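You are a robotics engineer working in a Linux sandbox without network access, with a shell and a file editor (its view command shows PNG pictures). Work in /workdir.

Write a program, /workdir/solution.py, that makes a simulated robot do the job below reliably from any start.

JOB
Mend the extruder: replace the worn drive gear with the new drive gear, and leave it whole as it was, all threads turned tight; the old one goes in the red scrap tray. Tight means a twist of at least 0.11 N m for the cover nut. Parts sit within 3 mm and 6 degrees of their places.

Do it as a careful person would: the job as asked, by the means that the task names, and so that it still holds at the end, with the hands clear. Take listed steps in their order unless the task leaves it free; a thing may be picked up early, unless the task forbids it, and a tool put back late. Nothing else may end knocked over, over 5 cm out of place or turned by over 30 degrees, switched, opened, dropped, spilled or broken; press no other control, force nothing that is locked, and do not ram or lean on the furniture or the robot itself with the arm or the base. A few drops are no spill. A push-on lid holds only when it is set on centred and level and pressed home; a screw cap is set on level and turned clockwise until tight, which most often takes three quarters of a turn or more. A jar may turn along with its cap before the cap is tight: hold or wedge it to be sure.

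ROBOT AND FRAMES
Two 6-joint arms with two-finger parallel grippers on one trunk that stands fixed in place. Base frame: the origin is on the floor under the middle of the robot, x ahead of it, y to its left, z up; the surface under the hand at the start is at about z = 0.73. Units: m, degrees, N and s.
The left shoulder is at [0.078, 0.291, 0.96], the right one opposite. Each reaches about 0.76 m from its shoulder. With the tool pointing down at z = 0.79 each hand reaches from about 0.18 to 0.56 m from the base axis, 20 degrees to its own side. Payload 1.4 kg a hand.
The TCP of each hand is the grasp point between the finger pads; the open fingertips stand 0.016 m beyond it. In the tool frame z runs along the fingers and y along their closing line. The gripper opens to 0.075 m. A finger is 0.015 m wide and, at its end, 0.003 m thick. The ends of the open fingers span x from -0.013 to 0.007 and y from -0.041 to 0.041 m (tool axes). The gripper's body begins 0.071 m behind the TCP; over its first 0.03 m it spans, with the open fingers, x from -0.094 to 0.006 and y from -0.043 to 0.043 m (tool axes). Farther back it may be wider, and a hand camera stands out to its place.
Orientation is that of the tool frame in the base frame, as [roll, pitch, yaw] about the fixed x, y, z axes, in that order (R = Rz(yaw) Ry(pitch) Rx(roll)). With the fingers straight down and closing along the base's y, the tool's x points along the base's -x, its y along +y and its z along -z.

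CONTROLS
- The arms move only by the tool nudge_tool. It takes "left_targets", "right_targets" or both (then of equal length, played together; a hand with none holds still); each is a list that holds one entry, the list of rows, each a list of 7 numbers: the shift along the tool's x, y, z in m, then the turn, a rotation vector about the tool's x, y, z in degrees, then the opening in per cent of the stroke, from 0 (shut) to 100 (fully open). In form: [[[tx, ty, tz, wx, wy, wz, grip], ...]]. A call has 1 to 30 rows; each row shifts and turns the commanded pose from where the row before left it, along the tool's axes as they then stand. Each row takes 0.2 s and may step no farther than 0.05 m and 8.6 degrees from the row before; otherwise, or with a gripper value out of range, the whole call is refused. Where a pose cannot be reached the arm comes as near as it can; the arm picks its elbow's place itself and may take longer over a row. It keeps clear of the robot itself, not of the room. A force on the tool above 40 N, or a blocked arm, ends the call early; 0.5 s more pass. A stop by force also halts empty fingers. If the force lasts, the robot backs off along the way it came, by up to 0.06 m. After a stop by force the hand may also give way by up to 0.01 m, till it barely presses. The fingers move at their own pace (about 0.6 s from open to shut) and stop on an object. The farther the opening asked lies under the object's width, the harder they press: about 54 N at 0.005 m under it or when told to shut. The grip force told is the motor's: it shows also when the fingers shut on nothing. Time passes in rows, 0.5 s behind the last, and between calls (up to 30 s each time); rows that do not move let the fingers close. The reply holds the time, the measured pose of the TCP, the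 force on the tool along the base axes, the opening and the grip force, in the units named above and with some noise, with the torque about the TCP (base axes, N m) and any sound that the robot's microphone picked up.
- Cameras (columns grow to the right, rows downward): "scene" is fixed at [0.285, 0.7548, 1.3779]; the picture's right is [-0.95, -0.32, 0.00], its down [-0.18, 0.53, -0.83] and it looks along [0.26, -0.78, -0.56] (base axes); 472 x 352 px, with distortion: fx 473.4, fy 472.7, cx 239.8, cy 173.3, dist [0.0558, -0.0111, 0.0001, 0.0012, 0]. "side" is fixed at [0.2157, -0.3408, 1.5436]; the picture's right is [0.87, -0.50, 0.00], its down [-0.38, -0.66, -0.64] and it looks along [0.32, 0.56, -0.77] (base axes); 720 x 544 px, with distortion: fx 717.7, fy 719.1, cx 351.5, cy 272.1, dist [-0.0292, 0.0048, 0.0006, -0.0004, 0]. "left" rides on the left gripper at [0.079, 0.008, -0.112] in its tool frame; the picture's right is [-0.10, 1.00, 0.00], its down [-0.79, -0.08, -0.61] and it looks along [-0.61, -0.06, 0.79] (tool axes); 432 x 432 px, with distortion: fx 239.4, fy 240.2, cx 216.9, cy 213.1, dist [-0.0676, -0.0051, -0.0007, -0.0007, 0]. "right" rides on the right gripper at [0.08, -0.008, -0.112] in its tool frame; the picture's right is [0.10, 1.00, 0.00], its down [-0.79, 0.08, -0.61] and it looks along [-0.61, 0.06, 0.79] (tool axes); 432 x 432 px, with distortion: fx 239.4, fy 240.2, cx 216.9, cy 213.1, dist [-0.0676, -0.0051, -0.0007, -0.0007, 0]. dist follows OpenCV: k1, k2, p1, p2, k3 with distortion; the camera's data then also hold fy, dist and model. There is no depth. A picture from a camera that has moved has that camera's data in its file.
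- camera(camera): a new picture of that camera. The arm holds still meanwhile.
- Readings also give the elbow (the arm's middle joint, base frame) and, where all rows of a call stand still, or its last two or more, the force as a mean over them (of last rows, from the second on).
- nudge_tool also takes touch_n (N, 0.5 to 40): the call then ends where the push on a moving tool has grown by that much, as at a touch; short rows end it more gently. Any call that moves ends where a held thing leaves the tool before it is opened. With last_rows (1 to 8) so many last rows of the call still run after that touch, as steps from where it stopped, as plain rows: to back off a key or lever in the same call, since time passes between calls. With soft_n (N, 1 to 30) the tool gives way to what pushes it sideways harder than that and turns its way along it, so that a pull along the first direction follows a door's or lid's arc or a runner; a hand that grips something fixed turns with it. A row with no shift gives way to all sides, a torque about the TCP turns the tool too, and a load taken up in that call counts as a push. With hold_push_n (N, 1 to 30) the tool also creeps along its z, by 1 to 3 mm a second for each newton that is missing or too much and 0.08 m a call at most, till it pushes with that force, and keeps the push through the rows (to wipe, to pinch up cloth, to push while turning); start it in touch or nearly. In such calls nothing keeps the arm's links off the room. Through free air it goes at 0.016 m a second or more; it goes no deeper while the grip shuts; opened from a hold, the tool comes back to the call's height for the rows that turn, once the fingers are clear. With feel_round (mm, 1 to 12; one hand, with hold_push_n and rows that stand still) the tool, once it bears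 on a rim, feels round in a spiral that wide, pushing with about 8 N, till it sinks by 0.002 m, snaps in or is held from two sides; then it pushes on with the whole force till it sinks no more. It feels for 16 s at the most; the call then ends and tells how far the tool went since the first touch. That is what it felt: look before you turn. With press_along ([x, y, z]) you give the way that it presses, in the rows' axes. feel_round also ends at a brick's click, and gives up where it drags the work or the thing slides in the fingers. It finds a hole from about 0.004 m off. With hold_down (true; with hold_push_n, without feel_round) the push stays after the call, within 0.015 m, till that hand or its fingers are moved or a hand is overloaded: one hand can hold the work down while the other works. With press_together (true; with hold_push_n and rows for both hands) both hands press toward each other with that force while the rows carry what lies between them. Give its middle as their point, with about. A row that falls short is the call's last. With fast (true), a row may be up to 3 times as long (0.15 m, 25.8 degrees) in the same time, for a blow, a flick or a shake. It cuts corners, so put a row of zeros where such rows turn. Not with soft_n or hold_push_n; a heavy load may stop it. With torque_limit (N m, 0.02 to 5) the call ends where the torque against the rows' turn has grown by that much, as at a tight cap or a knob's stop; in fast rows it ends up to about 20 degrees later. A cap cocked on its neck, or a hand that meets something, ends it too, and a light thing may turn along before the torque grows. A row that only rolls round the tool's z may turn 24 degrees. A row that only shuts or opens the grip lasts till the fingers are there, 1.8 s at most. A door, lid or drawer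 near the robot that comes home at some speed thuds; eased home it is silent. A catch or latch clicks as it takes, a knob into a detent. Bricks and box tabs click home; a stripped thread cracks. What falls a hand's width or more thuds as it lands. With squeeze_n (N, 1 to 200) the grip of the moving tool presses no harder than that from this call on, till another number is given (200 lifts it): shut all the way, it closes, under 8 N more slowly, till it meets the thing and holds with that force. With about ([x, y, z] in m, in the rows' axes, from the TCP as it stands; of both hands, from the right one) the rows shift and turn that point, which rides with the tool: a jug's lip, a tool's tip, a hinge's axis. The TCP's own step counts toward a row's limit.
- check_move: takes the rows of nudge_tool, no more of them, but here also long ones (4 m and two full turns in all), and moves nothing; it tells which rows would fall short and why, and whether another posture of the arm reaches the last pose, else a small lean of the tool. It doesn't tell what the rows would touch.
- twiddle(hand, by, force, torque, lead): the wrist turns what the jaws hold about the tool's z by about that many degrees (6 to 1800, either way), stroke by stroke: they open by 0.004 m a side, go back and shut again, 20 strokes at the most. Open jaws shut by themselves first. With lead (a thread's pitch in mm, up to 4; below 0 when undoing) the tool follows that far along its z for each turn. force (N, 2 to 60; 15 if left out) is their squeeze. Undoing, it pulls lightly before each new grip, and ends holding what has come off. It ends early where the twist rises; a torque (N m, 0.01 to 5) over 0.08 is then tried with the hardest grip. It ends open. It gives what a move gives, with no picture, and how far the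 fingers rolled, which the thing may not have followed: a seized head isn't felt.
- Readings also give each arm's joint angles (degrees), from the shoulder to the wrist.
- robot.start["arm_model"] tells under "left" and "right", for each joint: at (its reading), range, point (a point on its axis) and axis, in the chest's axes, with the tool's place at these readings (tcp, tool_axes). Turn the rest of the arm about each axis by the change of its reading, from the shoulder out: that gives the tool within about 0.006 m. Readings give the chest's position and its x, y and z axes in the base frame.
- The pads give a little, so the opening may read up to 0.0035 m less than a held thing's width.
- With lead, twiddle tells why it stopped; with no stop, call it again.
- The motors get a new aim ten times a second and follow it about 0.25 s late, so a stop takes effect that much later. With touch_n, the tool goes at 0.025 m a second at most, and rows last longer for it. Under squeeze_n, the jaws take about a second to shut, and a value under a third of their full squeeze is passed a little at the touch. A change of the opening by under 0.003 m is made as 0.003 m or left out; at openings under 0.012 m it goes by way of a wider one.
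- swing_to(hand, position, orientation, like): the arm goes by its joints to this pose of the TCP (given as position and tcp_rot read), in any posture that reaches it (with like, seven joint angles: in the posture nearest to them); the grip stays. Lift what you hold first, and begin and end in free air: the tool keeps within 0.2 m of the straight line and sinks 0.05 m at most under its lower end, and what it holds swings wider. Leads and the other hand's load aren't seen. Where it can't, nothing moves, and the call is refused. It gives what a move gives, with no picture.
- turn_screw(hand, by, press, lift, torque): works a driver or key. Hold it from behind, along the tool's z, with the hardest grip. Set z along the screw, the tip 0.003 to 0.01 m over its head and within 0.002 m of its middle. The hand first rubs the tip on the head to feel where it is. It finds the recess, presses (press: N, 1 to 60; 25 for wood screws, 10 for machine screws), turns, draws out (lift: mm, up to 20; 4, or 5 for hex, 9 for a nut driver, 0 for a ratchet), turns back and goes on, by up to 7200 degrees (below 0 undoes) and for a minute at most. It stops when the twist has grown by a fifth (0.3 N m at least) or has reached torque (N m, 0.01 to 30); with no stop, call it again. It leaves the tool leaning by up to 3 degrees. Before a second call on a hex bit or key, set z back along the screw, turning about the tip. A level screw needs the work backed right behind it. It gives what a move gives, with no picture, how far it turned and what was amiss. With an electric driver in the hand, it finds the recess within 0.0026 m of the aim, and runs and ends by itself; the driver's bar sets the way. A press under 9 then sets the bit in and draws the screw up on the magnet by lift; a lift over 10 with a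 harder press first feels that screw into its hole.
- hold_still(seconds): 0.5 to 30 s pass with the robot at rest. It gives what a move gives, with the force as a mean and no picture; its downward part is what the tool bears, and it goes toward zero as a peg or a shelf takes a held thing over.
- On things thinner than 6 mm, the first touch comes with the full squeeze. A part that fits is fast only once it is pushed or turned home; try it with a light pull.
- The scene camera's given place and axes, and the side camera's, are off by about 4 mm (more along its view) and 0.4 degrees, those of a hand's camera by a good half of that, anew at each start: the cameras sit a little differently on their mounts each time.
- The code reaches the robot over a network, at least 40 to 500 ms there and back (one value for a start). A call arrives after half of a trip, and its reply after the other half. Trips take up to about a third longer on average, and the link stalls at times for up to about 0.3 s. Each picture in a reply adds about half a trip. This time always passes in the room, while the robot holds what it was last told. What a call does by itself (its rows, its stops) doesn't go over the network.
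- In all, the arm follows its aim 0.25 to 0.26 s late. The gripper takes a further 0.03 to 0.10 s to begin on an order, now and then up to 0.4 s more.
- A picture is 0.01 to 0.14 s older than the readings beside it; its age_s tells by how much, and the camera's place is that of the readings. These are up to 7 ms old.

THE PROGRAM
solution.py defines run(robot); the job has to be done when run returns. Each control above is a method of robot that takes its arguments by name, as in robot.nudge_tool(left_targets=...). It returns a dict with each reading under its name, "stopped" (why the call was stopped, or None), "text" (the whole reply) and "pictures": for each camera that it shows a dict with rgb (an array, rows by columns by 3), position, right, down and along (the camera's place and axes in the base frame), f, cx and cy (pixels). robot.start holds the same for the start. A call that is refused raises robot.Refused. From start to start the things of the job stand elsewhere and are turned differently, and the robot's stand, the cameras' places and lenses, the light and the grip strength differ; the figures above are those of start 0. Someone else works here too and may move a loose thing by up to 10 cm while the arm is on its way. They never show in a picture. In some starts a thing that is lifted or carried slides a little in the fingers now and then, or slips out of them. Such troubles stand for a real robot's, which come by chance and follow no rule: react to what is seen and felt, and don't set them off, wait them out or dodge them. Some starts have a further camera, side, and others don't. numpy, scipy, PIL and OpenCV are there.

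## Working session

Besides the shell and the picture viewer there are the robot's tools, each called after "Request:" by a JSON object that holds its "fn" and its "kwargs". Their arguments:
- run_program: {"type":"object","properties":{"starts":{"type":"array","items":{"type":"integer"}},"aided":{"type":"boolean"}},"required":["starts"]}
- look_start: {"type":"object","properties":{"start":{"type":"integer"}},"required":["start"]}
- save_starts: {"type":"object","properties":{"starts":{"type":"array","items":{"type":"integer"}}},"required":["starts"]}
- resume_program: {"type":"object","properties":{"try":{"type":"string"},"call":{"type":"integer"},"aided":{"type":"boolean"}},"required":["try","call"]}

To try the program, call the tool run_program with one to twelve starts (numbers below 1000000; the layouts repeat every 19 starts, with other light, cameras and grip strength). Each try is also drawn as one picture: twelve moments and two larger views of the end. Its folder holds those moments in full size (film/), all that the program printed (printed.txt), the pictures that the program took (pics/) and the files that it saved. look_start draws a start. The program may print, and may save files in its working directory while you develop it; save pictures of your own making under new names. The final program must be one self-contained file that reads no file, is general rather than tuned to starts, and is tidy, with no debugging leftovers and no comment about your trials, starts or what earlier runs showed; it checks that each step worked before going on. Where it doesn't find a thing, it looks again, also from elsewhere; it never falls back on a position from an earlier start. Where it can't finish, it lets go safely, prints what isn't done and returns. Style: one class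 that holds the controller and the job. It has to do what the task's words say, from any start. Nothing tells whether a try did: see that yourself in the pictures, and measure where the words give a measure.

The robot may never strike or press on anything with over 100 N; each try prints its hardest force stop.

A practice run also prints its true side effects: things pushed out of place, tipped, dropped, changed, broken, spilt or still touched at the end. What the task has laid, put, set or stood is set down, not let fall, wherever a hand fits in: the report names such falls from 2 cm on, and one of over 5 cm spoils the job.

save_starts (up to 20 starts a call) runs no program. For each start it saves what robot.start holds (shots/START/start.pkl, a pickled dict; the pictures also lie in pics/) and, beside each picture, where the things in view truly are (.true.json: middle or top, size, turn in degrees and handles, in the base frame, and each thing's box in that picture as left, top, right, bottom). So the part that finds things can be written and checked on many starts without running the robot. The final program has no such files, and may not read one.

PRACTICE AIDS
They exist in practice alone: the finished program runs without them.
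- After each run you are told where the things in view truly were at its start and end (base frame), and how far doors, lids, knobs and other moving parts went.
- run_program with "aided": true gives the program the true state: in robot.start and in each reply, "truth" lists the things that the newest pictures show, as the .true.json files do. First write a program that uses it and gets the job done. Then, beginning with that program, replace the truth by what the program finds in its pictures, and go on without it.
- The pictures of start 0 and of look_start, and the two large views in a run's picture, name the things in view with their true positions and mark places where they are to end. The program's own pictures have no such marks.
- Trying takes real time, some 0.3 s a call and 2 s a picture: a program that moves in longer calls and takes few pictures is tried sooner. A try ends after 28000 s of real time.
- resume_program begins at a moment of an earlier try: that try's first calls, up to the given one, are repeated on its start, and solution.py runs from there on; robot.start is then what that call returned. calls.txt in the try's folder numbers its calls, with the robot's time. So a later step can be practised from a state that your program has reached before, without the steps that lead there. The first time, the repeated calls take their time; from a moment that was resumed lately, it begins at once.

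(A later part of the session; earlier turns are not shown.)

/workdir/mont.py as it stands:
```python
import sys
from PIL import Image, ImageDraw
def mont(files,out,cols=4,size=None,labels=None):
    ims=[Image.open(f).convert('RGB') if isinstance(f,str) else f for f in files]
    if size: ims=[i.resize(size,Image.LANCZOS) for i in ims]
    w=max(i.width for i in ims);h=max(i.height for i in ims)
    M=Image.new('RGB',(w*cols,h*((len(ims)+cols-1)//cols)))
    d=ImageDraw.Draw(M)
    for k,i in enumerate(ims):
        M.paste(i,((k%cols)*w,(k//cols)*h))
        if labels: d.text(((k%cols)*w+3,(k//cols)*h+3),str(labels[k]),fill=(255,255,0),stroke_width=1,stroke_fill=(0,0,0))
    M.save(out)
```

```bash
cd /workdir; cat tr.sh F.sed; cat m3.py; cat harness.py | head -120; sed -n 758,800p mender.py
```

```text
#!/bin/bash
# tr.sh run from to
awk -v a=${2:-0} -v b=${3:-99999} '{n=($1=="!")?$2:($1=="MARK")?$NF:$1; if(n+0>=a&&n+0<=b)print}' /workdir/runs/$1/trace.txt | grep -v 'measure_extruder(pic,12.*,0\.[5-9].) *$' | awk '{if($3~/^travel/&&p~/settle/){print}else{if(p!="")print p; if($3~/^settle/){p=$0;next}else print}; p=""}' | cut -c1-${W:-215} | sed 's/  */ /g'
s/rest\[[^]]*\]//; s/F\[[^]]*\]//; s/ Mz[-0-9.]*//; s/body \[.*//
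def main(j):
    X=type(j);rng=np.random.default_rng(int(j.robot.start['pictures']['left']['rgb'].sum()))
    todo=set(rng.choice(np.arange(1,11),3,replace=False));print('The drops are planned at',sorted(todo));real=X.travel
    def travel(self,pose,opening=None,exactly=True):
        k=11-len(self.steps)
        if self.holding and k in todo and np.hypot(*gap(pose,self.tool())[:2])>30:
            todo.discard(k);part=self.holding;commands=self.route(pose,opening);n=rng.integers(4,max(5,len(commands)-4))
            print('The drop of',part.name,'at call',self.robot.n,'row',n,'of',len(commands))
            self.send(commands[:n]+[part.width+12,part.width-7])
        return real(self,pose,opening,exactly)
    X.travel=travel
    X.run(j)
"development harness: tracing, logging, checkpoints"
import pickle,os,sys,time,traceback
import numpy as np
import mender
from mender import *
np.set_printoptions(precision=1,suppress=True,linewidth=220)
class Tap:
    def __init__(s,robot): s.r=robot;s.n=0;s.start=robot.start;s.Refused=robot.Refused;s.f=open('log.pkl','wb');s.truth={};s.pending=None
    def flush(s):
        if s.pending:
            n,k,kw,r=s.pending
            r=dict(r);r['pictures']={c:{a:b for a,b in p.items() if a not in ('edges',*COLOURS)} for c,p in r.get('pictures',{}).items()}
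            pickle.dump((n,k,kw,r),s.f);s.f.flush();s.pending=None
    def __getattr__(s,k):
        f=getattr(s.r,k)
        def g(**kw):
            s.flush();r=f(**kw);s.n+=1;s.pending=(s.n,k,kw,r)
            if k=='camera': s.truth=r.get('truth') or []
            odd=[l for l in r['text'].split('\n') if l and not l.startswith(('left_','right_','chest','clock','left joints','right joints','truth'))]
            if k!='camera' and (odd or r['stopped']): print('      !',s.n,r['stopped'],' | '.join(odd)[:300])
            return r
        return g
def short(j,x):
    if isinstance(x,SimpleNamespace): return getattr(x,'name','tray')
    if isinstance(x,dict): return 'pic'
    if isinstance(x,np.ndarray) and x.shape==(4,4):
        T=x if j.extruder is None or x[2,3]<400 else inv(j.extruder)@x
        return '<%.1f %.1f %.1f y%.0f t%.0f>'%(*T[:3,3],yaw_of(T),min(tilt_of(T),180-tilt_of(T)))
    if isinstance(x,(tuple,list)): return '('+','.join(short(j,y) for y in x[:6])+')'
    if isinstance(x,(float,np.floating)): return '%.2f'%x
    if callable(x): return 'fn'
    return str(x)
DEPTH=[0]
def state(j):
    r=j.last;s=short(j,j.tool())+' w%.1f g%.0f'%(r['left_width']*1e3,r['left_gripper_force'])+' F'+str(np.array(r['left_ft_force']))+' Mz%.2f'%r['left_moment'][2]
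    if j.holding:
        p=j.holding;s+=' part'+short(j,j.tool()@p.held)+' held'+str(p.held[:3,3])+' q%.2f'%p.quality
    return s
NAMES={'feed wheel':'feed wheel','cover':'extruder cover','worn gear':'worn drive gear','new gear':'new drive gear'}
def true_of(j,part):
    T=j.robot.truth;body=[t for t in T if t['name']=='extruder body']
    c=[t for t in T if t['name']==NAMES.get(part.name,'cover nut') and 'centre' in t]
    if not c: return ''
    me=(j.tool()@part.held if part.place=='hand' else part.pose if part.pose is not None else np.eye(4))[:3,3]
    t=min(c,key=lambda t:np.linalg.norm(np.array(t['centre'])*1e3-me))
    return ' TRUE %s y%.0f t%.0f'%(np.array(t['centre'])*1e3,t['yaw'],t['tilt'])+(' body %s t%.0f'%(np.array(body[0]['centre'])*1e3,body[0]['tilt']) if body else '')
def trace(cls,name,enter=False,extra=None):
    f=getattr(cls,name)
    def g(j,*a,**k):
        head=lambda:'%4d %4.0f '%(j.robot.n,j.last['clock'])+' '*DEPTH[0]+name+'('+','.join(short(j,x) for x in a if not isinstance(x,list))+')'
        if enter: print(head())
        DEPTH[0]+=1
        try: r=f(j,*a,**k)
        finally: DEPTH[0]-=1
        if not enter or r is not None and not callable(r): print(head(),'->',short(j,r) if r is not None else '',extra(j,a,r) if extra else '')
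        return r
    setattr(cls,name,g)
def mark(j,name):
    st={k:v for k,v in j.__dict__.items() if k!='robot'};st['_n']=j.robot.n;pickle.dump(st,open(f'ck_{j.robot.n}.pkl','wb'));print('MARK',name,'call',j.robot.n)
def checkpoint(cls,name):
    f=getattr(cls,name)
    def g(j,part,*a):
        mark(j,name+' '+short(j,part));return f(j,part,*a)
    setattr(cls,name,g)
def note(j,a,r):
    p=a[0];p.setdefault('fits',[]).append(('extruder',r,j.path_shapes,[(q.name,q.place) for q in j.parts]));return ''
def note_load(j,a,r):
    a[0].setdefault('fits',[]).append(('load',inv(j.mount)@a[1].held,a[1].shapes,a[1].quality));return 'held'+str(a[1].held[:3,3])+' raw'+str((j.mount@[f for f in a[0]['fits'] if f[0]=='raw'][-1][1])[:3,3])+' q%.2f'%a[1].quality
def note_loose(j,a,r):
    if a[1].pose is None: return 'q%.2f'%a[1].quality
    a[0].setdefault('fits',[]).append(('loose',inv(a[0]['eye'])@a[1].pose,a[1].shapes,a[1].quality));return str(carry(a[1].pose,a[1].shapes[0][1]))+short(j,a[1].pose)+' q%.2f'%a[1].quality+true_of(j,a[1])
def note_fit(f):
    def g(j,picture,*a,**k):
        r=f(j,picture,*a,**k);picture.setdefault('fits',[]).append(('raw',r[0],a[1].shapes,r[1]));return r
    return g
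def instrument(X):
    X.fit_part=note_fit(X.fit_part)
    S=lambda j,a,r:state(j)
    for n in('survey','set_on','take_off','scrap','put_on','calibrate','park','fetch','pick_up','pick_up_cover','draw_clear','tip_over','unscrew','lift_off','offer','drive_home','catch_thread','screw_down','tighten','pull','set_down','let_go','reach_seat','find','inspect','press_home','slide_home','withdraw','find_extruder'):
        if hasattr(X,n): trace(X,n,True)
    for n in('travel','settle','glide','stroke','close_on'): trace(X,n,extra=S)
    trace(X,'sight',extra=lambda j,a,r:state(j)+' rest'+str(j.rest*[1,1,1,57.3,57.3,57.3])+(true_of(j,j.holding) if j.holding else ''))
    trace(X,'measure_extruder',extra=note);trace(X,'follow_load',extra=note_load);trace(X,'measure_loose',extra=note_loose)
    trace(X,'spot_tray',extra=lambda j,a,r:(str(r.pose[:3,3])+str(r.half*2)) if r else '')
    trace(X,'rescale',extra=lambda j,a,r:'size %.2f'%a[0].shapes[0][2][0])
    for n in('upside_down','spot_extruder','spot_coloured','spot_steel','sees_scrap'): trace(X,n)
    trace(X,'choose_spot',extra=lambda j,a,r:str(a[1].spot)+' E'+str(j.extruder[:3,3])+' lean%d'%j.lean+' off'+str(np.degrees(j.offsets))+str(j.fingers[:3,3]))
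    f=X.do
    def do(j,step,part):
        mark(j,step+' '+short(j,part));return f(j,step,part)
    X.do=do
def upgrade(j):
    for p in j.parts:
        if not hasattr(p,'misses'): p.misses=[]
    if not hasattr(j,'lean'): j.lean=20;j.knobs=[*j.nuts,j.wheel]
    for p in j.nuts:
        if len(p.shapes)==1: p.shapes=NUT
    if len(j.cover.shapes)==1: j.cover.shapes=j.cover.shapes+COVER[1:]
    if len(j.worn.shapes)==3: j.worn.shapes=j.worn.shapes+WORN_BAND
def go(robot,resume=None,main=None):
    out=sys.stdout;sys.stdout=open('trace.txt','w',buffering=1)
    X=ExtruderRepair;instrument(X);t=Tap(robot)
    if resume is None: j=X(t);print('mount',gap(j.mount,j.given_mount)*[1,1,1,57.3,57.3,57.3])
    else:
        j=X.__new__(X);st=pickle.load(open('/workdir/runs/'+resume,'rb'));j.__dict__.update(st);j.robot=t;t.n=st['_n'];upgrade(j)
    try: (main or X.run)(j)
    except Exception: traceback.print_exc(file=sys.stdout)
    t.flush();print('cpu',time.process_time(),'clock',j.last['clock']);sys.stdout=out
    print(''.join(l for l in open('trace.txt') if l.startswith(('Trying','Stopped','The ','Traceback','cpu'))))
        for _ in range(3):
            views = self.overviews(self.tray.pose[:3, 3], 90) if self.tray else chain(pictures, self.overviews(self.extruder[:3, 3], 250))
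            tray, picture = next(((tray, picture) for picture in views for tray in [self.spot_tray(picture)] if tray), (None, None))
            if tray is None:
                raise RuntimeError('the scrap tray is not to be found')
            self.tray = tray
            if tray.whole:
                break
        return picture

    def sees_scrap(self, picture):
        """Whether something dark, as large as a gear, lies amid the tray's red."""
        grid = np.array([(x, y, 14) for x in np.arange(-60, 61, 1.5) for y in np.arange(-60, 61, 1.5)])
        points = carry(inv(picture['eye']) @ self.tray.pose, grid)
        pixels = self.project(picture, points).astype(np.float32)
        dark = (~self.colour_mask(picture, 'red') & (picture['rgb'].max(2) < 150)).astype(np.float32)
        seen = cv2.remap(dark, pixels[None, :, 0], pixels[None, :, 1], cv2.INTER_NEAREST)[0] > 0
        inside = (np.abs(grid[:, :2]) < self.tray.half - 7).all(1) & ~self.hidden(picture['hand'], points, 2)
        return (seen & inside).sum() * 1.5 ** 2 > 70

    def spot_coloured(self, picture, part):
        """Points where patches of the part's colour lie about, the likeliest first."""
        size, places = np.prod(2 * part.shapes[0][2][1:]) * (1.5 if part is not self.cover else 4), []
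        for middle, area, pixels in self.blobs(picture, part.colour, self.extruder[2, 3] + BOARD_Z + 5):
            if 0.15 * size < area < 2.5 * size and self.in_reach(middle):
                top = self.on_plane(picture, pixels.mean(0), self.under(self.extruder[:3, 3])[2] + 7)[0]
                behind = self.hidden([(inv(picture['eye']) @ self.extruder, [BULK])], carry(inv(picture['eye']), middle)[None], 4)[0]
                place = top if self.over_extruder(top) else self.on_plane(picture, pixels.mean(0), self.floor_at(middle) + 7)[0]
                places.append((abs(np.log(area / size)) + 2 * behind, self.under(place)))
        return [point for _, point in sorted(places, key=lambda place: place[0])]

    def stances(self, part, step):
        """The ways in which a round part may rest on the ground: upright, and on its side at headings a step apart."""
        _, middle, half = part.shapes[0]
        return [np.eye(4)] + [up(half[0]) @ spin(yaw) @ spin(90, 1) @ up(-middle[2]) for yaw in range(0, 180, step)]

    def spot_steel(self, picture, part):
        """The same for a part that has no colour of its own: its outline is tried all over the table."""
        others = [pose[:3, 3] for pose, shapes in self.standing(part) if len(shapes) == 1]
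        matches, places = [], []
        for point in (self.under(np.array([x, y, 0.0])) for x in range(165, 650, 30) for y in range(-285, 550, 30)):
            seen = carry(inv(picture['eye']), point)
            if self.in_reach(point) and seen[2] < picture['f'] * 1.8 and (np.abs(seen[:2]) < 0.85 * seen[2]).all():
```

```bash
cd /workdir; for s in 102 97 94; do echo == $s; ls runs/051_start$s | tr '\n' ' '; wc -l runs/051_start$s/printed.txt; grep -n -i "drop\|trying\|Stopped" runs/051_start$s/printed.txt | cut -c1-200 | head -30; done
```

```text
== 102
calls.txt ck_0.pkl ck_110.pkl ck_134.pkl ck_162.pkl ck_17.pkl ck_236.pkl ck_284.pkl ck_30.pkl ck_63.pkl ck_97.pkl film film.png log.pkl pics printed.txt solution.py trace.txt 10 runs/051_start102/printed.txt
1:The drops are planned at [np.int64(1), np.int64(3), np.int64(7)]
2:The drop of feed wheel at call 27 row 7 of 15
3:Trying again: the feed wheel is not where it should be.
4:The drop of cover nut 2 at call 89 row 8 of 19
5:Trying again: the cover nut 2 is not where it should be.
6:The drop of cover at call 170 row 7 of 16
7:Trying again: the cover is not where it should be.
8:Stopped: the cover nut 2 is out of reach. Not done: put on the cover nut 2, put on the feed wheel
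== 97
calls.txt ck_0.pkl ck_103.pkl ck_117.pkl ck_143.pkl ck_15.pkl ck_162.pkl ck_188.pkl ck_238.pkl ck_286.pkl ck_41.pkl ck_72.pkl film film.png log.pkl pics printed.txt solution.py trace.txt 10 runs/051_start97/printed.txt
1:The drops are planned at [np.int64(1), np.int64(7), np.int64(10)]
2:The drop of feed wheel at call 25 row 7 of 18
3:Trying again: the feed wheel is not where it should be.
4:The drop of cover at call 170 row 8 of 17
5:Trying again: the cover is not where it should be.
6:Trying again: the feed wheel is not where it should be.
7:Trying again: the feed wheel is not where it should be.
8:Stopped: the feed wheel is not to be found. Not done: put on the feed wheel
== 94
calls.txt ck_0.pkl ck_102.pkl ck_115.pkl ck_135.pkl ck_15.pkl ck_174.pkl ck_189.pkl ck_262.pkl ck_31.pkl ck_320.pkl ck_62.pkl film film.png log.pkl pics printed.txt solution.py trace.txt 11 runs/051_start94/printed.txt
1:The drops are planned at [np.int64(6), np.int64(8), np.int64(10)]
2:The drop of new gear at call 148 row 9 of 17
3:Trying again: the new gear is not where it should be.
4:The drop of cover nut 1 at call 195 row 10 of 17
5:Trying again: the cover nut 1 is not where it should be.
6:The drop of feed wheel at call 326 row 12 of 18
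7:Trying again: the feed wheel is not where it should be.
8:Trying again: the feed wheel lies the other way round.
9:Stopped: the feed wheel is not to be found. Not done: put on the feed wheel
```

```bash
cd /workdir; W=230 ./tr.sh 051_start102 88 100 | sed -f F.sed | cut -c1-200; echo; W=230 ./tr.sh 051_start102 284 400 | sed -f F.sed| cut -c1-200
```

```text
 88 293 glide(<-1.7 -37.1 41.6 y40 t20>) -> <-2.0 -37.5 39.0 y40 t20> w21.2 g54  part<1.7 -34.3 23.2 y-20 t2> held[ 0.8 0.2 16.5] q0.76
 89 293 follow_load(pic,cover nut 2) -> held[ 0.8 0.2 16.5] raw[ 0.7 0.2 16.6] q0.79
 89 293 sight(1) -> (pic,True) <-1.7 -35.7 40.3 y38 t19> w21.2 g54  part<1.9 -33.0 24.4 y-21 t1> held[ 0.8 0.2 16.5] q0.79  TRUE [529. 95. 829.] y-28 t3 
 89 293 pull(cover nut 2,9) -> True 
 89 293 park(cover nut 2)
 ! 90 None heard: thud
 90 297 find(cover nut 2)
 90 297 inspect(cover nut 2,[412.6 217.9 737.7])
 91 302 travel(<-116.1 88.4 -22.0 y-13 t20>,41,False) -> <-115.3 89.0 -20.5 y-13 t20> w41.4 g0 
 92 302 measure_loose(pic,cover nut 2,26,3,0.55) -> False [412.6 217.9 872.3]<-113.1 87.6 55.9 y-53 t2> q0.31 TRUE [366. 190. 737.] y-102 t0 
 92 302 inspect(cover nut 2,[412.6 217.9 737.7]) -> False 
 93 308 travel(<-115.3 89.0 72.0 y-13 t20>,75,False) -> <-115.5 88.9 69.1 y-13 t20> w75.0 g0 
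 94 311 travel(<-111.9 85.8 92.3 y-63 t0>,75,False) -> <-110.7 86.4 92.7 y-63 t1> w75.0 g0 
 95 311 spot_steel(pic,cover nut 2) -> ([295.7 248.9 737.7],[419.9 109.8 746.7],[419.3 2. 746.7],[460.9 141.4 746.7],[419.8 169.6 746.7]) 
 95 311 inspect(cover nut 2,[295.7 248.9 737.7],0.55)
 96 347 travel(<-231.8 121.5 -22.0 y-50 t20>,41,False) -> <-230.9 121.4 -20.8 y-50 t20> w40.9 g0 
 97 347 measure_loose(pic,cover nut 2,26,3,0.55) -> True [293.7 248.4 735.5]<-231.6 118.3 -80.9 y-0 t0> q0.83 TRUE [294. 247. 737.] y104 t180 
 97 347 upside_down(pic,cover nut 2) -> True 
 97 347 inspect(cover nut 2,[295.7 248.9 737.7],0.55) -> True 
 97 347 take_off(cover nut 2)
MARK take_off cover call 97
 97 347 take_off(cover)
 97 347 lift_off(cover)
 97 347 reach_seat(cover)
 99 358 travel(<0.0 3.4 41.8 y-90 t20>,57,True) -> <0.9 2.8 43.3 y-90 t20> w56.9 g0 
 100 358 sight(0.20) -> (pic,True) <1.5 3.4 44.2 y-90 t20> w56.9 g0  

MARK put_on cover nut 2 call 284
 284 874 put_on(cover nut 2)
 284 874 set_on(cover nut 2)
 284 874 fetch(cover nut 2)
 284 874 tip_over(cover nut 2)
 285 876 travel(<2.2 34.6 72.0 y-37 t21>,75,False) -> <2.0 35.1 68.6 y-36 t20> w74.8 g0 
 286 879 travel(<-109.0 68.4 92.3 y-66 t0>,75,False) -> <-107.7 68.5 89.5 y-65 t0> w74.8 g0 
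 287 879 choose_spot(pic,cover nut 2) -> -79.73 [365.6 190.5 737.7] E[525.6 130.5 807.7] lean20 off[ 0.6 -2.4 1.5 -0.5 2.5 2.2][-0.1 1.7 7.4]
 287 879 pick_up(cover nut 2,[293.7 248.4 748. ],None)
 288 887 travel(<-235.6 127.0 -31.7 y-65 t45>,41,True) -> <-236.6 125.1 -30.6 y-64 t45> w40.7 g0 
 289 887 measure_loose(pic,cover nut 2,24,3,0.42) -> True [296.3 247. 735.2]<-229.1 117.0 -63.9 y-0 t0> q0.86 TRUE [294. 247. 737.] y104 t180 
 289 887 upside_down(pic,cover nut 2) -> False 
 290 892 settle(<-233.1 125.6 -60.0 y-65 t45>) -> True <-232.2 126.6 -59.5 y-65 t45> w40.7 g0 
 291 892 measure_loose(pic,cover nut 2,8,3,0.50) -> True [296.1 247.4 735.8]<-229.3 117.3 -63.2 y-0 t1> q0.86 TRUE [294. 247. 737.] y104 t180 
 291 892 upside_down(pic,cover nut 2) -> False 
 292 894 close_on(cover nut 2,<-229.3 117.3 -63.2 y-0 t1>) -> <-232.2 126.6 -59.7 y-65 t45> w21.0 g32 
 293 894 measure_loose(pic,cover nut 2,6,3,0.50) -> True [296.8 246.9 735.7]<-228.7 116.9 -63.4 y-0 t1> q0.83 TRUE [294. 247. 737.] y103 t179 
 295 904 travel(<-157.9 49.4 -33.9 y-80 t38>,None,True) -> <-157.4 48.5 -34.7 y-80 t38> w21.0 g33  part<-158.7 50.7 -45.3 y-65 t82> held[-4.7 -0.9 9.9] q0.83
 295 904 set_down(<-157.9 49.4 -45.9 y-80 t38>)
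 296 907 glide(<-157.9 49.4 -46.9 y-80 t38>,3) -> <-158.5 49.2 -47.3 y-80 t38> w21.0 g32  part<-159.8 51.4 -57.9 y-65 t83> held[-4.7 -0.9 9.9] q0.83
 297 910 glide(<-157.9 49.4 -50.9 y-80 t38>,4) -> <-158.1 49.4 -47.3 y-80 t38> w21.0 g32  part<-159.5 51.7 -57.9 y-65 t83> held[-4.7 -0.9 9.9] q0.83
 297 910 let_go(lost)
 298 912 find(cover nut 2)
 298 912 inspect(cover nut 2,[365.9 181.8 737.7])
 299 918 travel(<-162.7 52.9 -22.0 y-21 t20>,41,False) -> <-162.1 53.0 -20.1 y-21 t20> w40.9 g0 
 300 918 measure_loose(pic,cover nut 2,26,3,0.55) -> False [365.9 181.8 758.5]<-159.5 51.7 -57.9 y-65 t0> q0.54 TRUE [374. 185. 741.] y8 t90 
 300 918 inspect(cover nut 2,[365.9 181.8 737.7]) -> False 
 301 924 travel(<-162.1 53.0 72.0 y-21 t20>,75,False) -> <-162.5 53.7 70.3 y-21 t20> w75.0 g0 
 302 927 travel(<-157.8 52.6 92.3 y29 t0>,75,False) -> <-157.4 52.6 92.3 y28 t0> w75.0 g0 
 303 927 spot_steel(pic,cover nut 2) -> ([653.3 46.9 746.7],[325.5 139.4 737.7],[568. 22.6 750.7],[367.2 186.6 737.7],[516.2 -9.3 746.7]) 
 303 927 inspect(cover nut 2,[653.3 46.9 746.7],0.55)
 304 963 travel(<118.3 -84.9 -13.0 y7 t44>,41,False) -> <120.3 -84.5 -6.4 y7 t44> w40.9 g0 
 305 963 measure_loose(pic,cover nut 2,26,3,0.55) -> True [706.7 33.3 756.1]<180.9 -106.2 -51.7 y90 t90> q0.64 TRUE [526. 165. 815.] y-123 t0 
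 305 963 upside_down(pic,cover nut 2) -> False 
 305 963 inspect(cover nut 2,[653.3 46.9 746.7],0.55) -> True 
 305 963 tip_over(cover nut 2)
 306 969 travel(<120.3 -84.5 72.0 y7 t44>,75,False) -> <122.0 -83.3 74.8 y7 t44> w75.0 g0 
 307 973 travel(<-109.0 68.4 92.3 y-66 t0>,75,False) -> <-107.3 67.5 91.2 y-66 t0> w75.0 g0 
 308 973 choose_spot(pic,cover nut 2) -> -101.93 [365.6 235.5 737.7] E[525.6 130.5 807.7] lean20 off[ 0.6 -2.4 1.5 -0.5 2.5 2.2][-0.1 1.7 7.4]
 308 973 pick_up(cover nut 2,[706.7 33.3 762.4],[89.8])
 308 973 withdraw()
 310 977 travel(<-107.3 67.5 122.3 y-66 t0>,None,False) -> <-107.1 67.5 119.8 y-66 t1> w75.0 g0 
```

```bash
cd /workdir; W=230 ./tr.sh 051_start94 326 400 | sed -f F.sed | cut -c1-200 | head -70; cat y1.py lg.py
```

```text
 326 853 measure_loose(pic,feed wheel,6,0.10,0.50) -> True [308.7 50.3 737.5]<-218.6 -29.0 -73.7 y9 t0> q0.71 TRUE [308. 51. 737.] y-81 t0 
 326 853 offer(feed wheel,-55,0)
 ! 327 None heard: thud
 327 857 find(feed wheel)
 327 857 inspect(feed wheel,[403.5 63.1 734.7])
 328 861 travel(<-126.6 -14.7 -22.5 y-35 t20>,48,False) -> <-125.4 -16.5 -19.4 y-35 t20> w47.8 g0 
 329 861 measure_loose(pic,feed wheel,26,3,0.55) -> False [403.5 63.1 868.2]<-123.8 -16.6 57.0 y5 t0> q0.00 TRUE [347. 63. 736.] y-103 t180 
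 329 861 inspect(feed wheel,[403.5 63.1 734.7]) -> False 
 330 866 travel(<-125.4 -16.5 72.0 y-35 t20>,75,False) -> <-125.6 -16.7 68.2 y-35 t20> w74.8 g0 
 331 868 travel(<-123.6 -18.7 95.3 y-85 t0>,75,False) -> <-123.3 -18.3 97.8 y-85 t1> w74.8 g0 
 332 868 spot_coloured(pic,feed wheel) -> ([348.8 63.6 734.7]) 
 332 868 inspect(feed wheel,[348.8 63.6 734.7],0.55)
 333 873 travel(<-181.1 -13.7 -22.5 y-40 t20>,48,False) -> <-180.1 -15.9 -18.9 y-40 t20> w47.8 g0 
 334 873 measure_loose(pic,feed wheel,26,3,0.55) -> True [347.7 62.5 737.8]<-179.5 -17.0 -73.4 y-0 t0> q0.94 TRUE [347. 63. 736.] y-103 t180 
 334 873 upside_down(pic,feed wheel) -> True 
 334 873 inspect(feed wheel,[348.8 63.6 734.7],0.55) -> True 
 334 873 put_on(feed wheel)
 334 873 set_on(feed wheel)
 334 873 fetch(feed wheel)
 334 873 tip_over(feed wheel)
 335 877 travel(<-180.1 -15.9 72.0 y-40 t20>,75,False) -> <-180.9 -15.7 68.9 y-40 t20> w74.8 g0 
 336 880 travel(<-109.1 68.6 95.3 y-73 t0>,75,False) -> <-109.8 68.9 95.7 y-73 t0> w74.8 g0 
 337 880 choose_spot(pic,feed wheel) -> 80.72 [487.1 230.3 743.7] E[527.1 80.3 804.7] lean20 off[ 0.4 -1.6 1.3 -1.2 1.5 1. ][0.7 0.3 5.2]
 337 880 pick_up(feed wheel,[347.7 62.5 749.2],None)
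 338 887 travel(<-186.9 -10.9 -27.5 y-40 t45>,48,True) -> <-186.0 -11.9 -26.5 y-40 t45> w47.8 g0 
 339 887 measure_loose(pic,feed wheel,24,3,0.42) -> True [348.6 62.5 738.4]<-178.6 -16.9 -59.8 y-0 t0> q0.94 TRUE [347. 63. 736.] y-103 t180 
 339 887 upside_down(pic,feed wheel) -> False 
 340 891 settle(<-186.0 -10.8 -54.8 y-40 t45>) -> True <-187.3 -9.6 -56.4 y-40 t45> w47.8 g0 
 341 891 measure_loose(pic,feed wheel,8,3,0.50) -> True [348.4 62.6 738.9]<-178.8 -16.9 -59.4 y-0 t0> q0.86 TRUE [347. 63. 736.] y-103 t180 
 341 891 upside_down(pic,feed wheel) -> False 
 342 894 settle(<-186.2 -10.8 -54.4 y-40 t45>) -> True <-185.9 -9.7 -54.5 y-40 t45> w47.8 g0 
 343 894 measure_loose(pic,feed wheel,8,3,0.50) -> True [348.4 62.6 738.7]<-178.8 -16.8 -59.5 y-0 t1> q0.92 TRUE [347. 63. 736.] y-103 t180 
 343 894 upside_down(pic,feed wheel) -> False 
 344 896 close_on(feed wheel,<-178.8 -16.8 -59.5 y-0 t1>) -> <-186.1 -10.8 -53.9 y-40 t45> w28.8 g43 
 345 896 measure_loose(pic,feed wheel,6,3,0.50) -> True [349.2 61.7 738.8]<-178.0 -17.7 -59.4 y-0 t1> q0.93 TRUE [347. 63. 737.] y-103 t180 
 347 904 travel(<-37.5 161.1 -21.0 y80 t38>,None,True) -> <-37.6 161.4 -23.5 y80 t38> w28.8 g44  part<-38.2 157.3 -34.8 y87 t83> held[-3.6 -0.1 11.5] q0.93
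 347 904 set_down(<-37.5 161.1 -33.0 y80 t38>)
 348 907 glide(<-37.5 161.1 -34.0 y80 t38>,3) -> <-37.3 159.6 -33.4 y80 t38> w28.8 g43  part<-37.9 155.4 -44.6 y87 t83> held[-3.6 -0.1 11.5] q0.93
 349 909 glide(<-37.5 161.1 -38.0 y80 t38>,4) -> <-35.9 161.2 -33.3 y80 t38> w28.8 g44  part<-36.4 157.0 -44.6 y87 t83> held[-3.6 -0.1 11.5] q0.93
 349 909 let_go(lost)
 350 912 find(feed wheel)
 350 912 inspect(feed wheel,[490. 237.2 743.7])
 351 917 travel(<-39.8 157.5 -13.5 y-9 t20>,48,False) -> <-39.1 156.1 -10.2 y-9 t20> w47.8 g0 
 352 917 measure_loose(pic,feed wheel,26,3,0.55) -> True [484.5 236. 755.9]<-43.1 149.5 -48.7 y80 t89> q0.94 TRUE [484. 235. 754.] y-9 t90 
 352 917 upside_down(pic,feed wheel) -> False 
 352 917 inspect(feed wheel,[490. 237.2 743.7]) -> True 
 352 917 tip_over(feed wheel)
 353 921 travel(<-39.1 156.1 72.0 y-9 t20>,75,False) -> <-39.4 154.8 68.5 y-9 t20> w74.8 g0 
 354 924 travel(<-109.1 68.6 95.3 y-73 t0>,75,False) -> <-109.5 66.9 95.4 y-73 t0> w74.8 g0 
 355 924 choose_spot(pic,feed wheel) -> -87.49 [367.1 140.3 734.7] E[527.1 80.3 804.7] lean20 off[ 0.4 -1.6 1.3 -1.2 1.5 1. ][0.7 0.3 5.2]
 355 924 pick_up(feed wheel,[484.5 236. 758.5],[-99.8])
 356 931 travel(<-40.3 165.3 -18.2 y-100 t45>,48,True) -> <-40.5 165.0 -18.0 y-100 t45> w47.8 g0 
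 357 931 measure_loose(pic,feed wheel,24,3,0.42) -> True [484.2 233.8 756.2]<-43.4 147.3 -48.4 y80 t89> q0.93 TRUE [484. 235. 754.] y-9 t90 
 357 931 upside_down(pic,feed wheel) -> True 
 357 931 put_on(feed wheel)
 357 931 set_on(feed wheel)
 357 931 fetch(feed wheel)
 357 931 tip_over(feed wheel)
 358 935 travel(<-40.5 165.0 72.0 y-100 t45>,75,False) -> <-39.7 164.8 69.9 y-100 t45> w74.8 g0 
 359 938 travel(<-109.1 68.6 95.3 y-73 t0>,75,False) -> <-110.6 68.0 93.4 y-73 t0> w74.8 g0 
 360 938 choose_spot(pic,feed wheel) -> -87.49 [367.1 140.3 734.7] E[527.1 80.3 804.7] lean20 off[ 0.4 -1.6 1.3 -1.2 1.5 1. ][0.7 0.3 5.2]
 360 938 pick_up(feed wheel,[484.2 233.8 758.9],[80.])
 362 948 travel(<-43.9 144.3 -17.8 y80 t45>,48,True) -> <-43.0 144.2 -16.9 y80 t45> w47.8 g0 
 363 948 measure_loose(pic,feed wheel,24,3,0.42) -> True [484.6 238.6 756.2]<-40.8 164.9 -48.5 y81 t90> q0.90 TRUE [484. 235. 754.] y-9 t90 
 363 948 upside_down(pic,feed wheel) -> False 
 364 951 settle(<-43.4 149.1 -45.9 y81 t45>) -> True <-43.2 147.9 -45.5 y81 t45> w47.8 g0 
 365 951 measure_loose(pic,feed wheel,8,3,0.50) -> True [485. 238.7 756.9]<-40.0 164.9 -47.9 y77 t89> q0.80 TRUE [484. 235. 754.] y-9 t90 
 365 951 upside_down(pic,feed wheel) -> False 
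 366 953 close_on(feed wheel,<-40.0 164.9 -47.9 y77 t89>) -> <-43.2 148.4 -45.4 y81 t45> w28.5 g33 
 367 953 measure_loose(pic,feed wheel,6,3,0.50) -> True [484.8 239.5 757.8]<-40.1 165.7 -47.0 y76 t89> q0.86 TRUE [483. 235. 755.] y-9 t90 
"y1.py run:n,... : whole pictures with the true place of steel parts"
import sys
from lg import *
items=[x.split(':') for x in sys.argv[1].split(',')];c=3;ims=[];cache={}
for run,n in items:
    n=int(n);j=ck(run,n)
    if run not in cache: cache[run]={p['n']:p for p in pics(run)}
    p=cache[run][n];im=Image.fromarray(p['rgb']);d=ImageDraw.Draw(im)
    for t in p['truth'] or []:
        if t['name'] in('worn drive gear','cover nut') and 'centre' in t:
            u=j.project(p,carry(inv(p['eye']),np.array(t['centre'])*1e3));d.ellipse([*(u-28),*(u+28)],outline='lime')
    im=im.rotate(180);ImageDraw.Draw(im).text((4,4),f'{run}:{n}',fill='yellow');ims.append(im)
m=Image.new('RGB',(432*c,432*((len(ims)+c-1)//c)))
for k,i in enumerate(ims): m.paste(i,(k%c*432,k//c*432))
m.save('pics/v.png')
import pickle,glob,numpy as np,cv2
from types import SimpleNamespace
from mender import *
from PIL import Image,ImageDraw
from mont import mont
np.set_printoptions(precision=2,suppress=True,linewidth=200)
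def log(run):
    f=open(f'/workdir/runs/{run}/log.pkl','rb');out=[]
    while True:
        try: out.append(pickle.load(f))
        except EOFError: return out
def ck(run,n=None):
    fs=sorted(glob.glob(f'/workdir/runs/{run}/ck_*.pkl'),key=lambda f:int(f.split('_')[-1][:-4]))
    f=fs[0] if n is None else [f for f in fs if int(f.split('_')[-1][:-4])<=n][-1]
    j=ExtruderRepair.__new__(ExtruderRepair);j.__dict__.update(pickle.load(open(f,'rb')));return j
def pics(run,cam='left'):
    out=[]
    for n,k,kw,r in log(run):
        if k=='camera' and kw['camera']==cam:
            p=r['pictures'][cam];p['n']=n;p['truth']=r.get('truth');p['reply']=r;out.append(p)
    return out
def draw(j,p,items,half=(55,45),z=5,gamma=.75,c=None):
    "items: (pose in camera,shapes,colour)"
    U=[]
    for T,sh,col in items:
        P,D=j.visible_edges(T,sh,p['hand'],1.0);U.append((j.project(p,carry(T,P)),col))
    if c is None: c=np.median(U[0][0],0) if len(U[0][0]) else (216,190)
    crop=[int(c[0]-half[0]),int(c[1]-half[1]),int(c[0]+half[0]),int(c[1]+half[1])]
    im=Image.fromarray((255*(p['rgb']/255.)**gamma).astype(np.uint8)).crop(crop);im=im.resize((int(im.width*z),int(im.height*z)),Image.BICUBIC);d=ImageDraw.Draw(im)
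    for u,col in U:
        for x,y in (u+.5-crop[:2])*z: d.ellipse([x-.7,y-.7,x+.7,y+.7],fill=col)
    return im.rotate(180)
def overlay(j,p,**k):
    items=[]
    for f in p.get('fits',[]):
        if f[0] in('load','loose'): items.insert(0,(f[1],f[2],'lime'))
    e=[f for f in p.get('fits',[]) if f[0]=='extruder']
    if e:
        pl=dict(e[-1][3]);items.append((e[-1][1][0],COVER[:1]+BODY[:1] if pl['cover']=='seat' else BODY+e[-1][2],'cyan'))
    return draw(j,p,items,**k) if items else Image.fromarray(p['rgb']).rotate(180)
```

```bash
cd /workdir; W=230 ./tr.sh 051_start94 368 420 | sed -f F.sed | cut -c1-180 | grep -v "^ *[0-9]* [0-9]* travel" | head -50
```

```text
 369 963 set_down(<-159.3 49.6 -50.2 y-88 t38>)
 370 966 glide(<-159.3 49.6 -51.2 y-88 t38>,3) -> <-158.9 49.4 -50.2 y-88 t38> w28.5 g33  part<-159.2 48.9 -67.8 y-88 t8> held[-11.3 -0.4 13.6] q0.86
 371 968 glide(<-159.3 49.6 -55.2 y-88 t38>,4) -> <-158.8 50.1 -50.2 y-88 t38> w28.5 g33  part<-159.0 49.7 -67.8 y-88 t8> held[-11.3 -0.4 13.6] q0.86
 371 968 let_go(lost)
 372 971 find(feed wheel)
 372 971 inspect(feed wheel,[367.9 129.3 734.7])
 374 976 measure_loose(pic,feed wheel,26,3,0.55) -> False [367.9 129.3 743.4]<-159.0 49.7 -67.8 y-88 t0> q0.40 TRUE [367. 127. 736.] y167 t0 
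 374 976 inspect(feed wheel,[367.9 129.3 734.7]) -> False 
 377 983 spot_coloured(pic,feed wheel) -> ([366.8 129.2 734.7]) 
 377 983 inspect(feed wheel,[366.8 129.2 734.7],0.48)
 379 987 measure_loose(pic,feed wheel,26,3,0.48) -> False [367.9 129.3 743.4]<-159.0 49.7 -67.8 y-88 t0> q0.40 TRUE [367. 127. 736.] y167 t0 
 379 987 inspect(feed wheel,[366.8 129.2 734.7],0.48) -> False 
 381 992 spot_coloured(pic,feed wheel) -> ([364.1 130.7 734.7]) 
 381 992 inspect(feed wheel,[364.1 130.7 734.7],0.41)
 383 996 measure_loose(pic,feed wheel,26,3,0.41) -> False [367.9 129.3 743.4]<-159.0 49.7 -67.8 y-88 t0> q0.40 TRUE [367. 127. 736.] y167 t0 
 383 996 inspect(feed wheel,[364.1 130.7 734.7],0.41) -> False 
 385 1001 spot_coloured(pic,feed wheel) -> ([365.7 127.6 734.7]) 
 387 1004 spot_coloured(pic,feed wheel) -> ([360.9 134.6 734.7]) 
 388 1004 spot_coloured(pic,feed wheel) -> ([363.7 125. 734.7]) 
 389 1004 spot_coloured(pic,feed wheel) -> ([368. 133.6 734.7]) 
 389 1004 withdraw()
```

```bash
cd /workdir; W=230 ./tr.sh 051_start97 25 41 | sed -f F.sed | cut -c1-180 | grep -v "^ *[0-9]* [0-9]* travel" | head -30; echo;  W=230 ./tr.sh 051_start97 286 330 | sed -f F.sed | cut -c1-200 | head -60
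```

```text
 25 58 glide(<-1.5 1.9 47.8 y-55 t20>,2.50) -> <-1.8 2.6 47.2 y-55 t20> w28.8 g44  part<-0.3 0.7 28.0 y-0 t0> held[ 4.5 0.1 18.9] q0.79
 25 58 park(feed wheel)
 ! 26 None heard: thud
 26 60 find(feed wheel)
 26 60 inspect(feed wheel,[412.6 264.6 744. ])
 28 64 measure_loose(pic,feed wheel,26,3,0.55) -> False [412.6 264.6 864.5]<-104.4 89.4 53.0 y37 t1> q0.27 TRUE [410. 271. 743.] y-55 t33 
 28 64 inspect(feed wheel,[412.6 264.6 744. ]) -> False 
 31 71 spot_coloured(pic,feed wheel) -> ([399.6 268.8 735. ]) 
 31 71 inspect(feed wheel,[399.6 268.8 735. ],0.55)
 33 75 measure_loose(pic,feed wheel,26,3,0.55) -> False [412.6 264.6 864.5]<-104.4 89.4 53.0 y37 t1> q0.48 TRUE [410. 271. 743.] y-55 t33 
 33 75 inspect(feed wheel,[399.6 268.8 735. ],0.55) -> False 
 35 80 spot_coloured(pic,feed wheel) -> ([400.9 269.4 735. ]) 
 35 80 inspect(feed wheel,[400.9 269.4 735. ],0.48)
 37 85 measure_loose(pic,feed wheel,26,3,0.48) -> False [412.6 264.6 864.5]<-104.4 89.4 53.0 y37 t1> q0.39 TRUE [410. 271. 743.] y-55 t33 
 37 85 inspect(feed wheel,[400.9 269.4 735. ],0.48) -> False 
 39 90 spot_coloured(pic,feed wheel) -> ([398.8 269.3 735. ]) 
 39 90 inspect(feed wheel,[398.8 269.3 735. ],0.41)
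 41 94 measure_loose(pic,feed wheel,26,3,0.41) -> True [401.2 268.5 744.6]<-110.1 89.9 -60.4 y149 t90> q0.49 TRUE [410. 271. 743.] y-55 t33 
 41 94 upside_down(pic,feed wheel) -> False 
 41 94 inspect(feed wheel,[398.8 269.3 735. ],0.41) -> True 
 41 94 take_off(feed wheel)
MARK take_off cover nut 1 call 41
 41 94 take_off(cover nut 1)
 41 94 lift_off(cover nut 1)
 41 94 reach_seat(cover nut 1)

MARK put_on feed wheel call 286
 286 751 put_on(feed wheel)
 286 751 set_on(feed wheel)
 286 751 fetch(feed wheel)
 286 751 tip_over(feed wheel)
 287 753 travel(<-1.6 -31.7 72.0 y-43 t20>,75,False) -> <-1.8 -31.6 69.8 y-43 t20> w74.6 g0 
 288 756 travel(<-108.8 68.6 95.0 y-59 t0>,75,False) -> <-107.5 69.7 95.9 y-58 t0> w74.6 g0 
 289 756 choose_spot(pic,feed wheel) -> 78.66 [462.2 325.6 744. ] E[517.2 175.6 805. ] lean20 off[ 0.3 -1.6 1.7 0.7 0. 4. ][0.7 1.6 3.8]
 289 756 pick_up(feed wheel,[401.2 268.5 747.3],[-30.6])
 290 764 travel(<-123.9 98.1 -29.6 y-31 t45>,48,True) -> <-126.0 98.3 -28.7 y-30 t45> w47.5 g0 
 291 764 measure_loose(pic,feed wheel,24,3,0.42) -> True [401.3 267.8 744.7]<-110.0 89.2 -60.3 y149 t90> q0.50 TRUE [409. 271. 743.] y-54 t31 
 291 764 upside_down(pic,feed wheel) -> False 
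 ! 292 stopped in row 4 (left hand): the force on the tool passed its limit at 40 N (the readings are from after the stop); the commanded pose is now the measured one stops so far: 1, the hardest at 4
 292 765 settle(<-123.8 97.4 -57.5 y-31 t45>) -> False <-124.0 97.6 -47.8 y-30 t45> w47.5 g0 
 292 765 find(feed wheel)
 292 765 inspect(feed wheel,[401.3 267.8 735. ])
 ! 293 None stops so far: 1, the hardest at 40 N
 293 770 travel(<-119.0 92.8 -22.5 y-6 t20>,48,False) -> <-118.2 93.1 -20.5 y-6 t20> w47.5 g0 
 294 770 measure_loose(pic,feed wheel,26,3,0.55) -> False [401.3 267.8 744.7]<-110.0 89.2 -60.3 y149 t90> q0.44 TRUE [409. 271. 743.] y-54 t31 
 294 770 inspect(feed wheel,[401.3 267.8 735. ]) -> False 
 ! 295 None stops so far: 1, the hardest at 40 N
 295 775 travel(<-118.2 93.1 72.0 y-6 t20>,75,False) -> <-118.7 94.2 69.6 y-6 t20> w74.6 g0 
 ! 296 None stops so far: 1, the hardest at 40 N
 296 778 travel(<-114.5 90.9 95.0 y-56 t0>,75,False) -> <-113.8 90.2 95.1 y-55 t0> w74.6 g0 
 297 778 spot_coloured(pic,feed wheel) -> ([400.6 269.2 735. ]) 
 297 778 inspect(feed wheel,[400.6 269.2 735. ],0.48)
 ! 298 None stops so far: 1, the hardest at 40 N
 298 782 travel(<-119.7 94.3 -22.5 y-5 t20>,48,False) -> <-119.9 92.4 -21.6 y-5 t20> w47.5 g0 
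 299 782 measure_loose(pic,feed wheel,26,3,0.48) -> False [401.3 267.8 744.7]<-110.0 89.2 -60.3 y149 t90> q0.46 TRUE [409. 271. 743.] y-54 t31 
 299 782 inspect(feed wheel,[400.6 269.2 735. ],0.48) -> False 
 ! 300 None stops so far: 1, the hardest at 40 N
 300 787 travel(<-187.0 171.3 95.0 y44 t0>,75,False) -> <-188.7 170.8 93.5 y44 t0> w74.6 g0 
 301 787 spot_coloured(pic,feed wheel) -> ([395.4 269.2 735. ]) 
 301 787 inspect(feed wheel,[395.4 269.2 735. ],0.41)
 ! 302 None stops so far: 1, the hardest at 40 N
 302 791 travel(<-125.0 94.3 -22.5 y-5 t20>,48,False) -> <-123.2 93.4 -20.2 y-6 t20> w47.5 g0 
 303 791 measure_loose(pic,feed wheel,26,3,0.41) -> True [398.5 267.7 745.5]<-112.8 89.2 -59.5 y150 t90> q0.46 TRUE [409. 271. 743.] y-54 t31 
 303 791 upside_down(pic,feed wheel) -> False 
 303 791 inspect(feed wheel,[395.4 269.2 735. ],0.41) -> True 
 303 791 put_on(feed wheel)
 303 791 set_on(feed wheel)
 303 791 fetch(feed wheel)
 303 791 tip_over(feed wheel)
 ! 304 None stops so far: 1, the hardest at 40 N
 304 796 travel(<-123.2 93.4 72.0 y-6 t20>,75,False) -> <-123.9 93.8 68.4 y-6 t20> w74.6 g0 
 ! 305 None stops so far: 1, the hardest at 40 N
 305 798 travel(<-108.8 68.6 95.0 y-59 t0>,75,False) -> <-107.9 68.8 95.5 y-59 t0> w74.6 g0 
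 306 798 choose_spot(pic,feed wheel) -> 78.66 [462.2 325.6 744. ] E[517.2 175.6 805. ] lean20 off[ 0.3 -1.6 1.7 0.7 0. 4. ][0.7 1.6 3.8]
 306 798 pick_up(feed wheel,[398.5 267.7 748.2],[-30.2])
 ! 307 None stops so far: 1, the hardest at 40 N
 307 806 travel(<-126.6 97.3 -28.8 y-30 t45>,48,True) -> <-127.2 97.2 -29.9 y-30 t45> w47.5 g0 
 308 806 measure_loose(pic,feed wheel,24,3,0.42) -> True [401.4 267.2 744.4]<-110.0 88.5 -60.6 y148 t90> q0.46 TRUE [409. 271. 743.] y-54 t31 
 308 806 upside_down(pic,feed wheel) -> False 
 ! 309 None stops so far: 1, the hardest at 40 N
 309 810 settle(<-123.7 96.9 -57.8 y-32 t45>) -> True <-125.5 97.0 -49.0 y-31 t46> w47.3 g0 
 310 810 measure_loose(pic,feed wheel,8,3,0.50) -> True [403. 265.6 744.1]<-108.5 86.7 -60.9 y146 t90> q0.57 TRUE [409. 271. 743.] y-54 t31 
 310 810 upside_down(pic,feed wheel) -> False 
 ! 311 stopped in row 3 (left hand): the force on the tool passed its limit at 41 N (the readings are from after the stop); the commanded pose is now the measured one stops so far: 2, the hardest at 4
 311 811 settle(<-121.8 95.7 -58.1 y-34 t45>) -> False <-125.9 96.9 -47.7 y-32 t45> w47.5 g0 
 311 811 find(feed wheel)
```

```bash
cd /workdir; export OMP_NUM_THREADS=1 OPENBLAS_NUM_THREADS=1; python3 y1.py 051_start94:374,051_start94:379,051_start97:33,051_start97:294,051_start102:300,051_start102:305; grep -n "measure_loose" runs/051_start93/trace.txt | grep -i "worn" | head -5 | cut -c1-200;  grep -n "measure_loose" runs/051_start98/trace.txt | grep -i "worn" | head -5 | cut -c1-200
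```

```text
240: 124  409   measure_loose(pic,worn gear,26,3,0.55) -> False [520.4  31.9 865.5]<-3.7 -53.1 55.2 y16 t2> q0.31
250: 131  440   measure_loose(pic,worn gear,26,3,0.48) -> False [520.4  31.9 865.5]<-3.7 -53.1 55.2 y16 t2> q0.00
254: 133  444   measure_loose(pic,worn gear,26,3,0.55) -> False [520.4  31.9 865.5]<-3.7 -53.1 55.2 y16 t2> q0.33
258: 135  448   measure_loose(pic,worn gear,26,3,0.55) -> False [520.4  31.9 865.5]<-3.7 -53.1 55.2 y16 t2> q0.37
264: 139  470   measure_loose(pic,worn gear,26,3,0.55) -> False [520.4  31.9 865.5]<-3.7 -53.1 55.2 y16 t2> q0.37 TRUE [522.  22. 747.] y-57 t0 body [525.  80. 780.] t0
236: 123  372   measure_loose(pic,worn gear,26,3,0.55) -> False [527.2  57.6 864.9]<-5.0 -23.0 52.5 y8 t1> q0.52 TRUE [516.  59. 801.] y14 t103 body [525.  80. 780.] t0
246: 130  404   measure_loose(pic,worn gear,26,3,0.48) -> False [527.2  57.6 864.9]<-5.0 -23.0 52.5 y8 t1> q0.47 TRUE [516.  59. 801.] y14 t103 body [525.  80. 780.] t0
250: 132  409   measure_loose(pic,worn gear,26,3,0.55) -> False [527.2  57.6 864.9]<-5.0 -23.0 52.5 y8 t1> q0.25
256: 136  430   measure_loose(pic,worn gear,26,3,0.55) -> False [527.2  57.6 864.9]<-5.0 -23.0 52.5 y8 t1> q0.29
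262: 140  451   measure_loose(pic,worn gear,26,3,0.55) -> False [527.2  57.6 864.9]<-5.0 -23.0 52.5 y8 t1> q0.34
```

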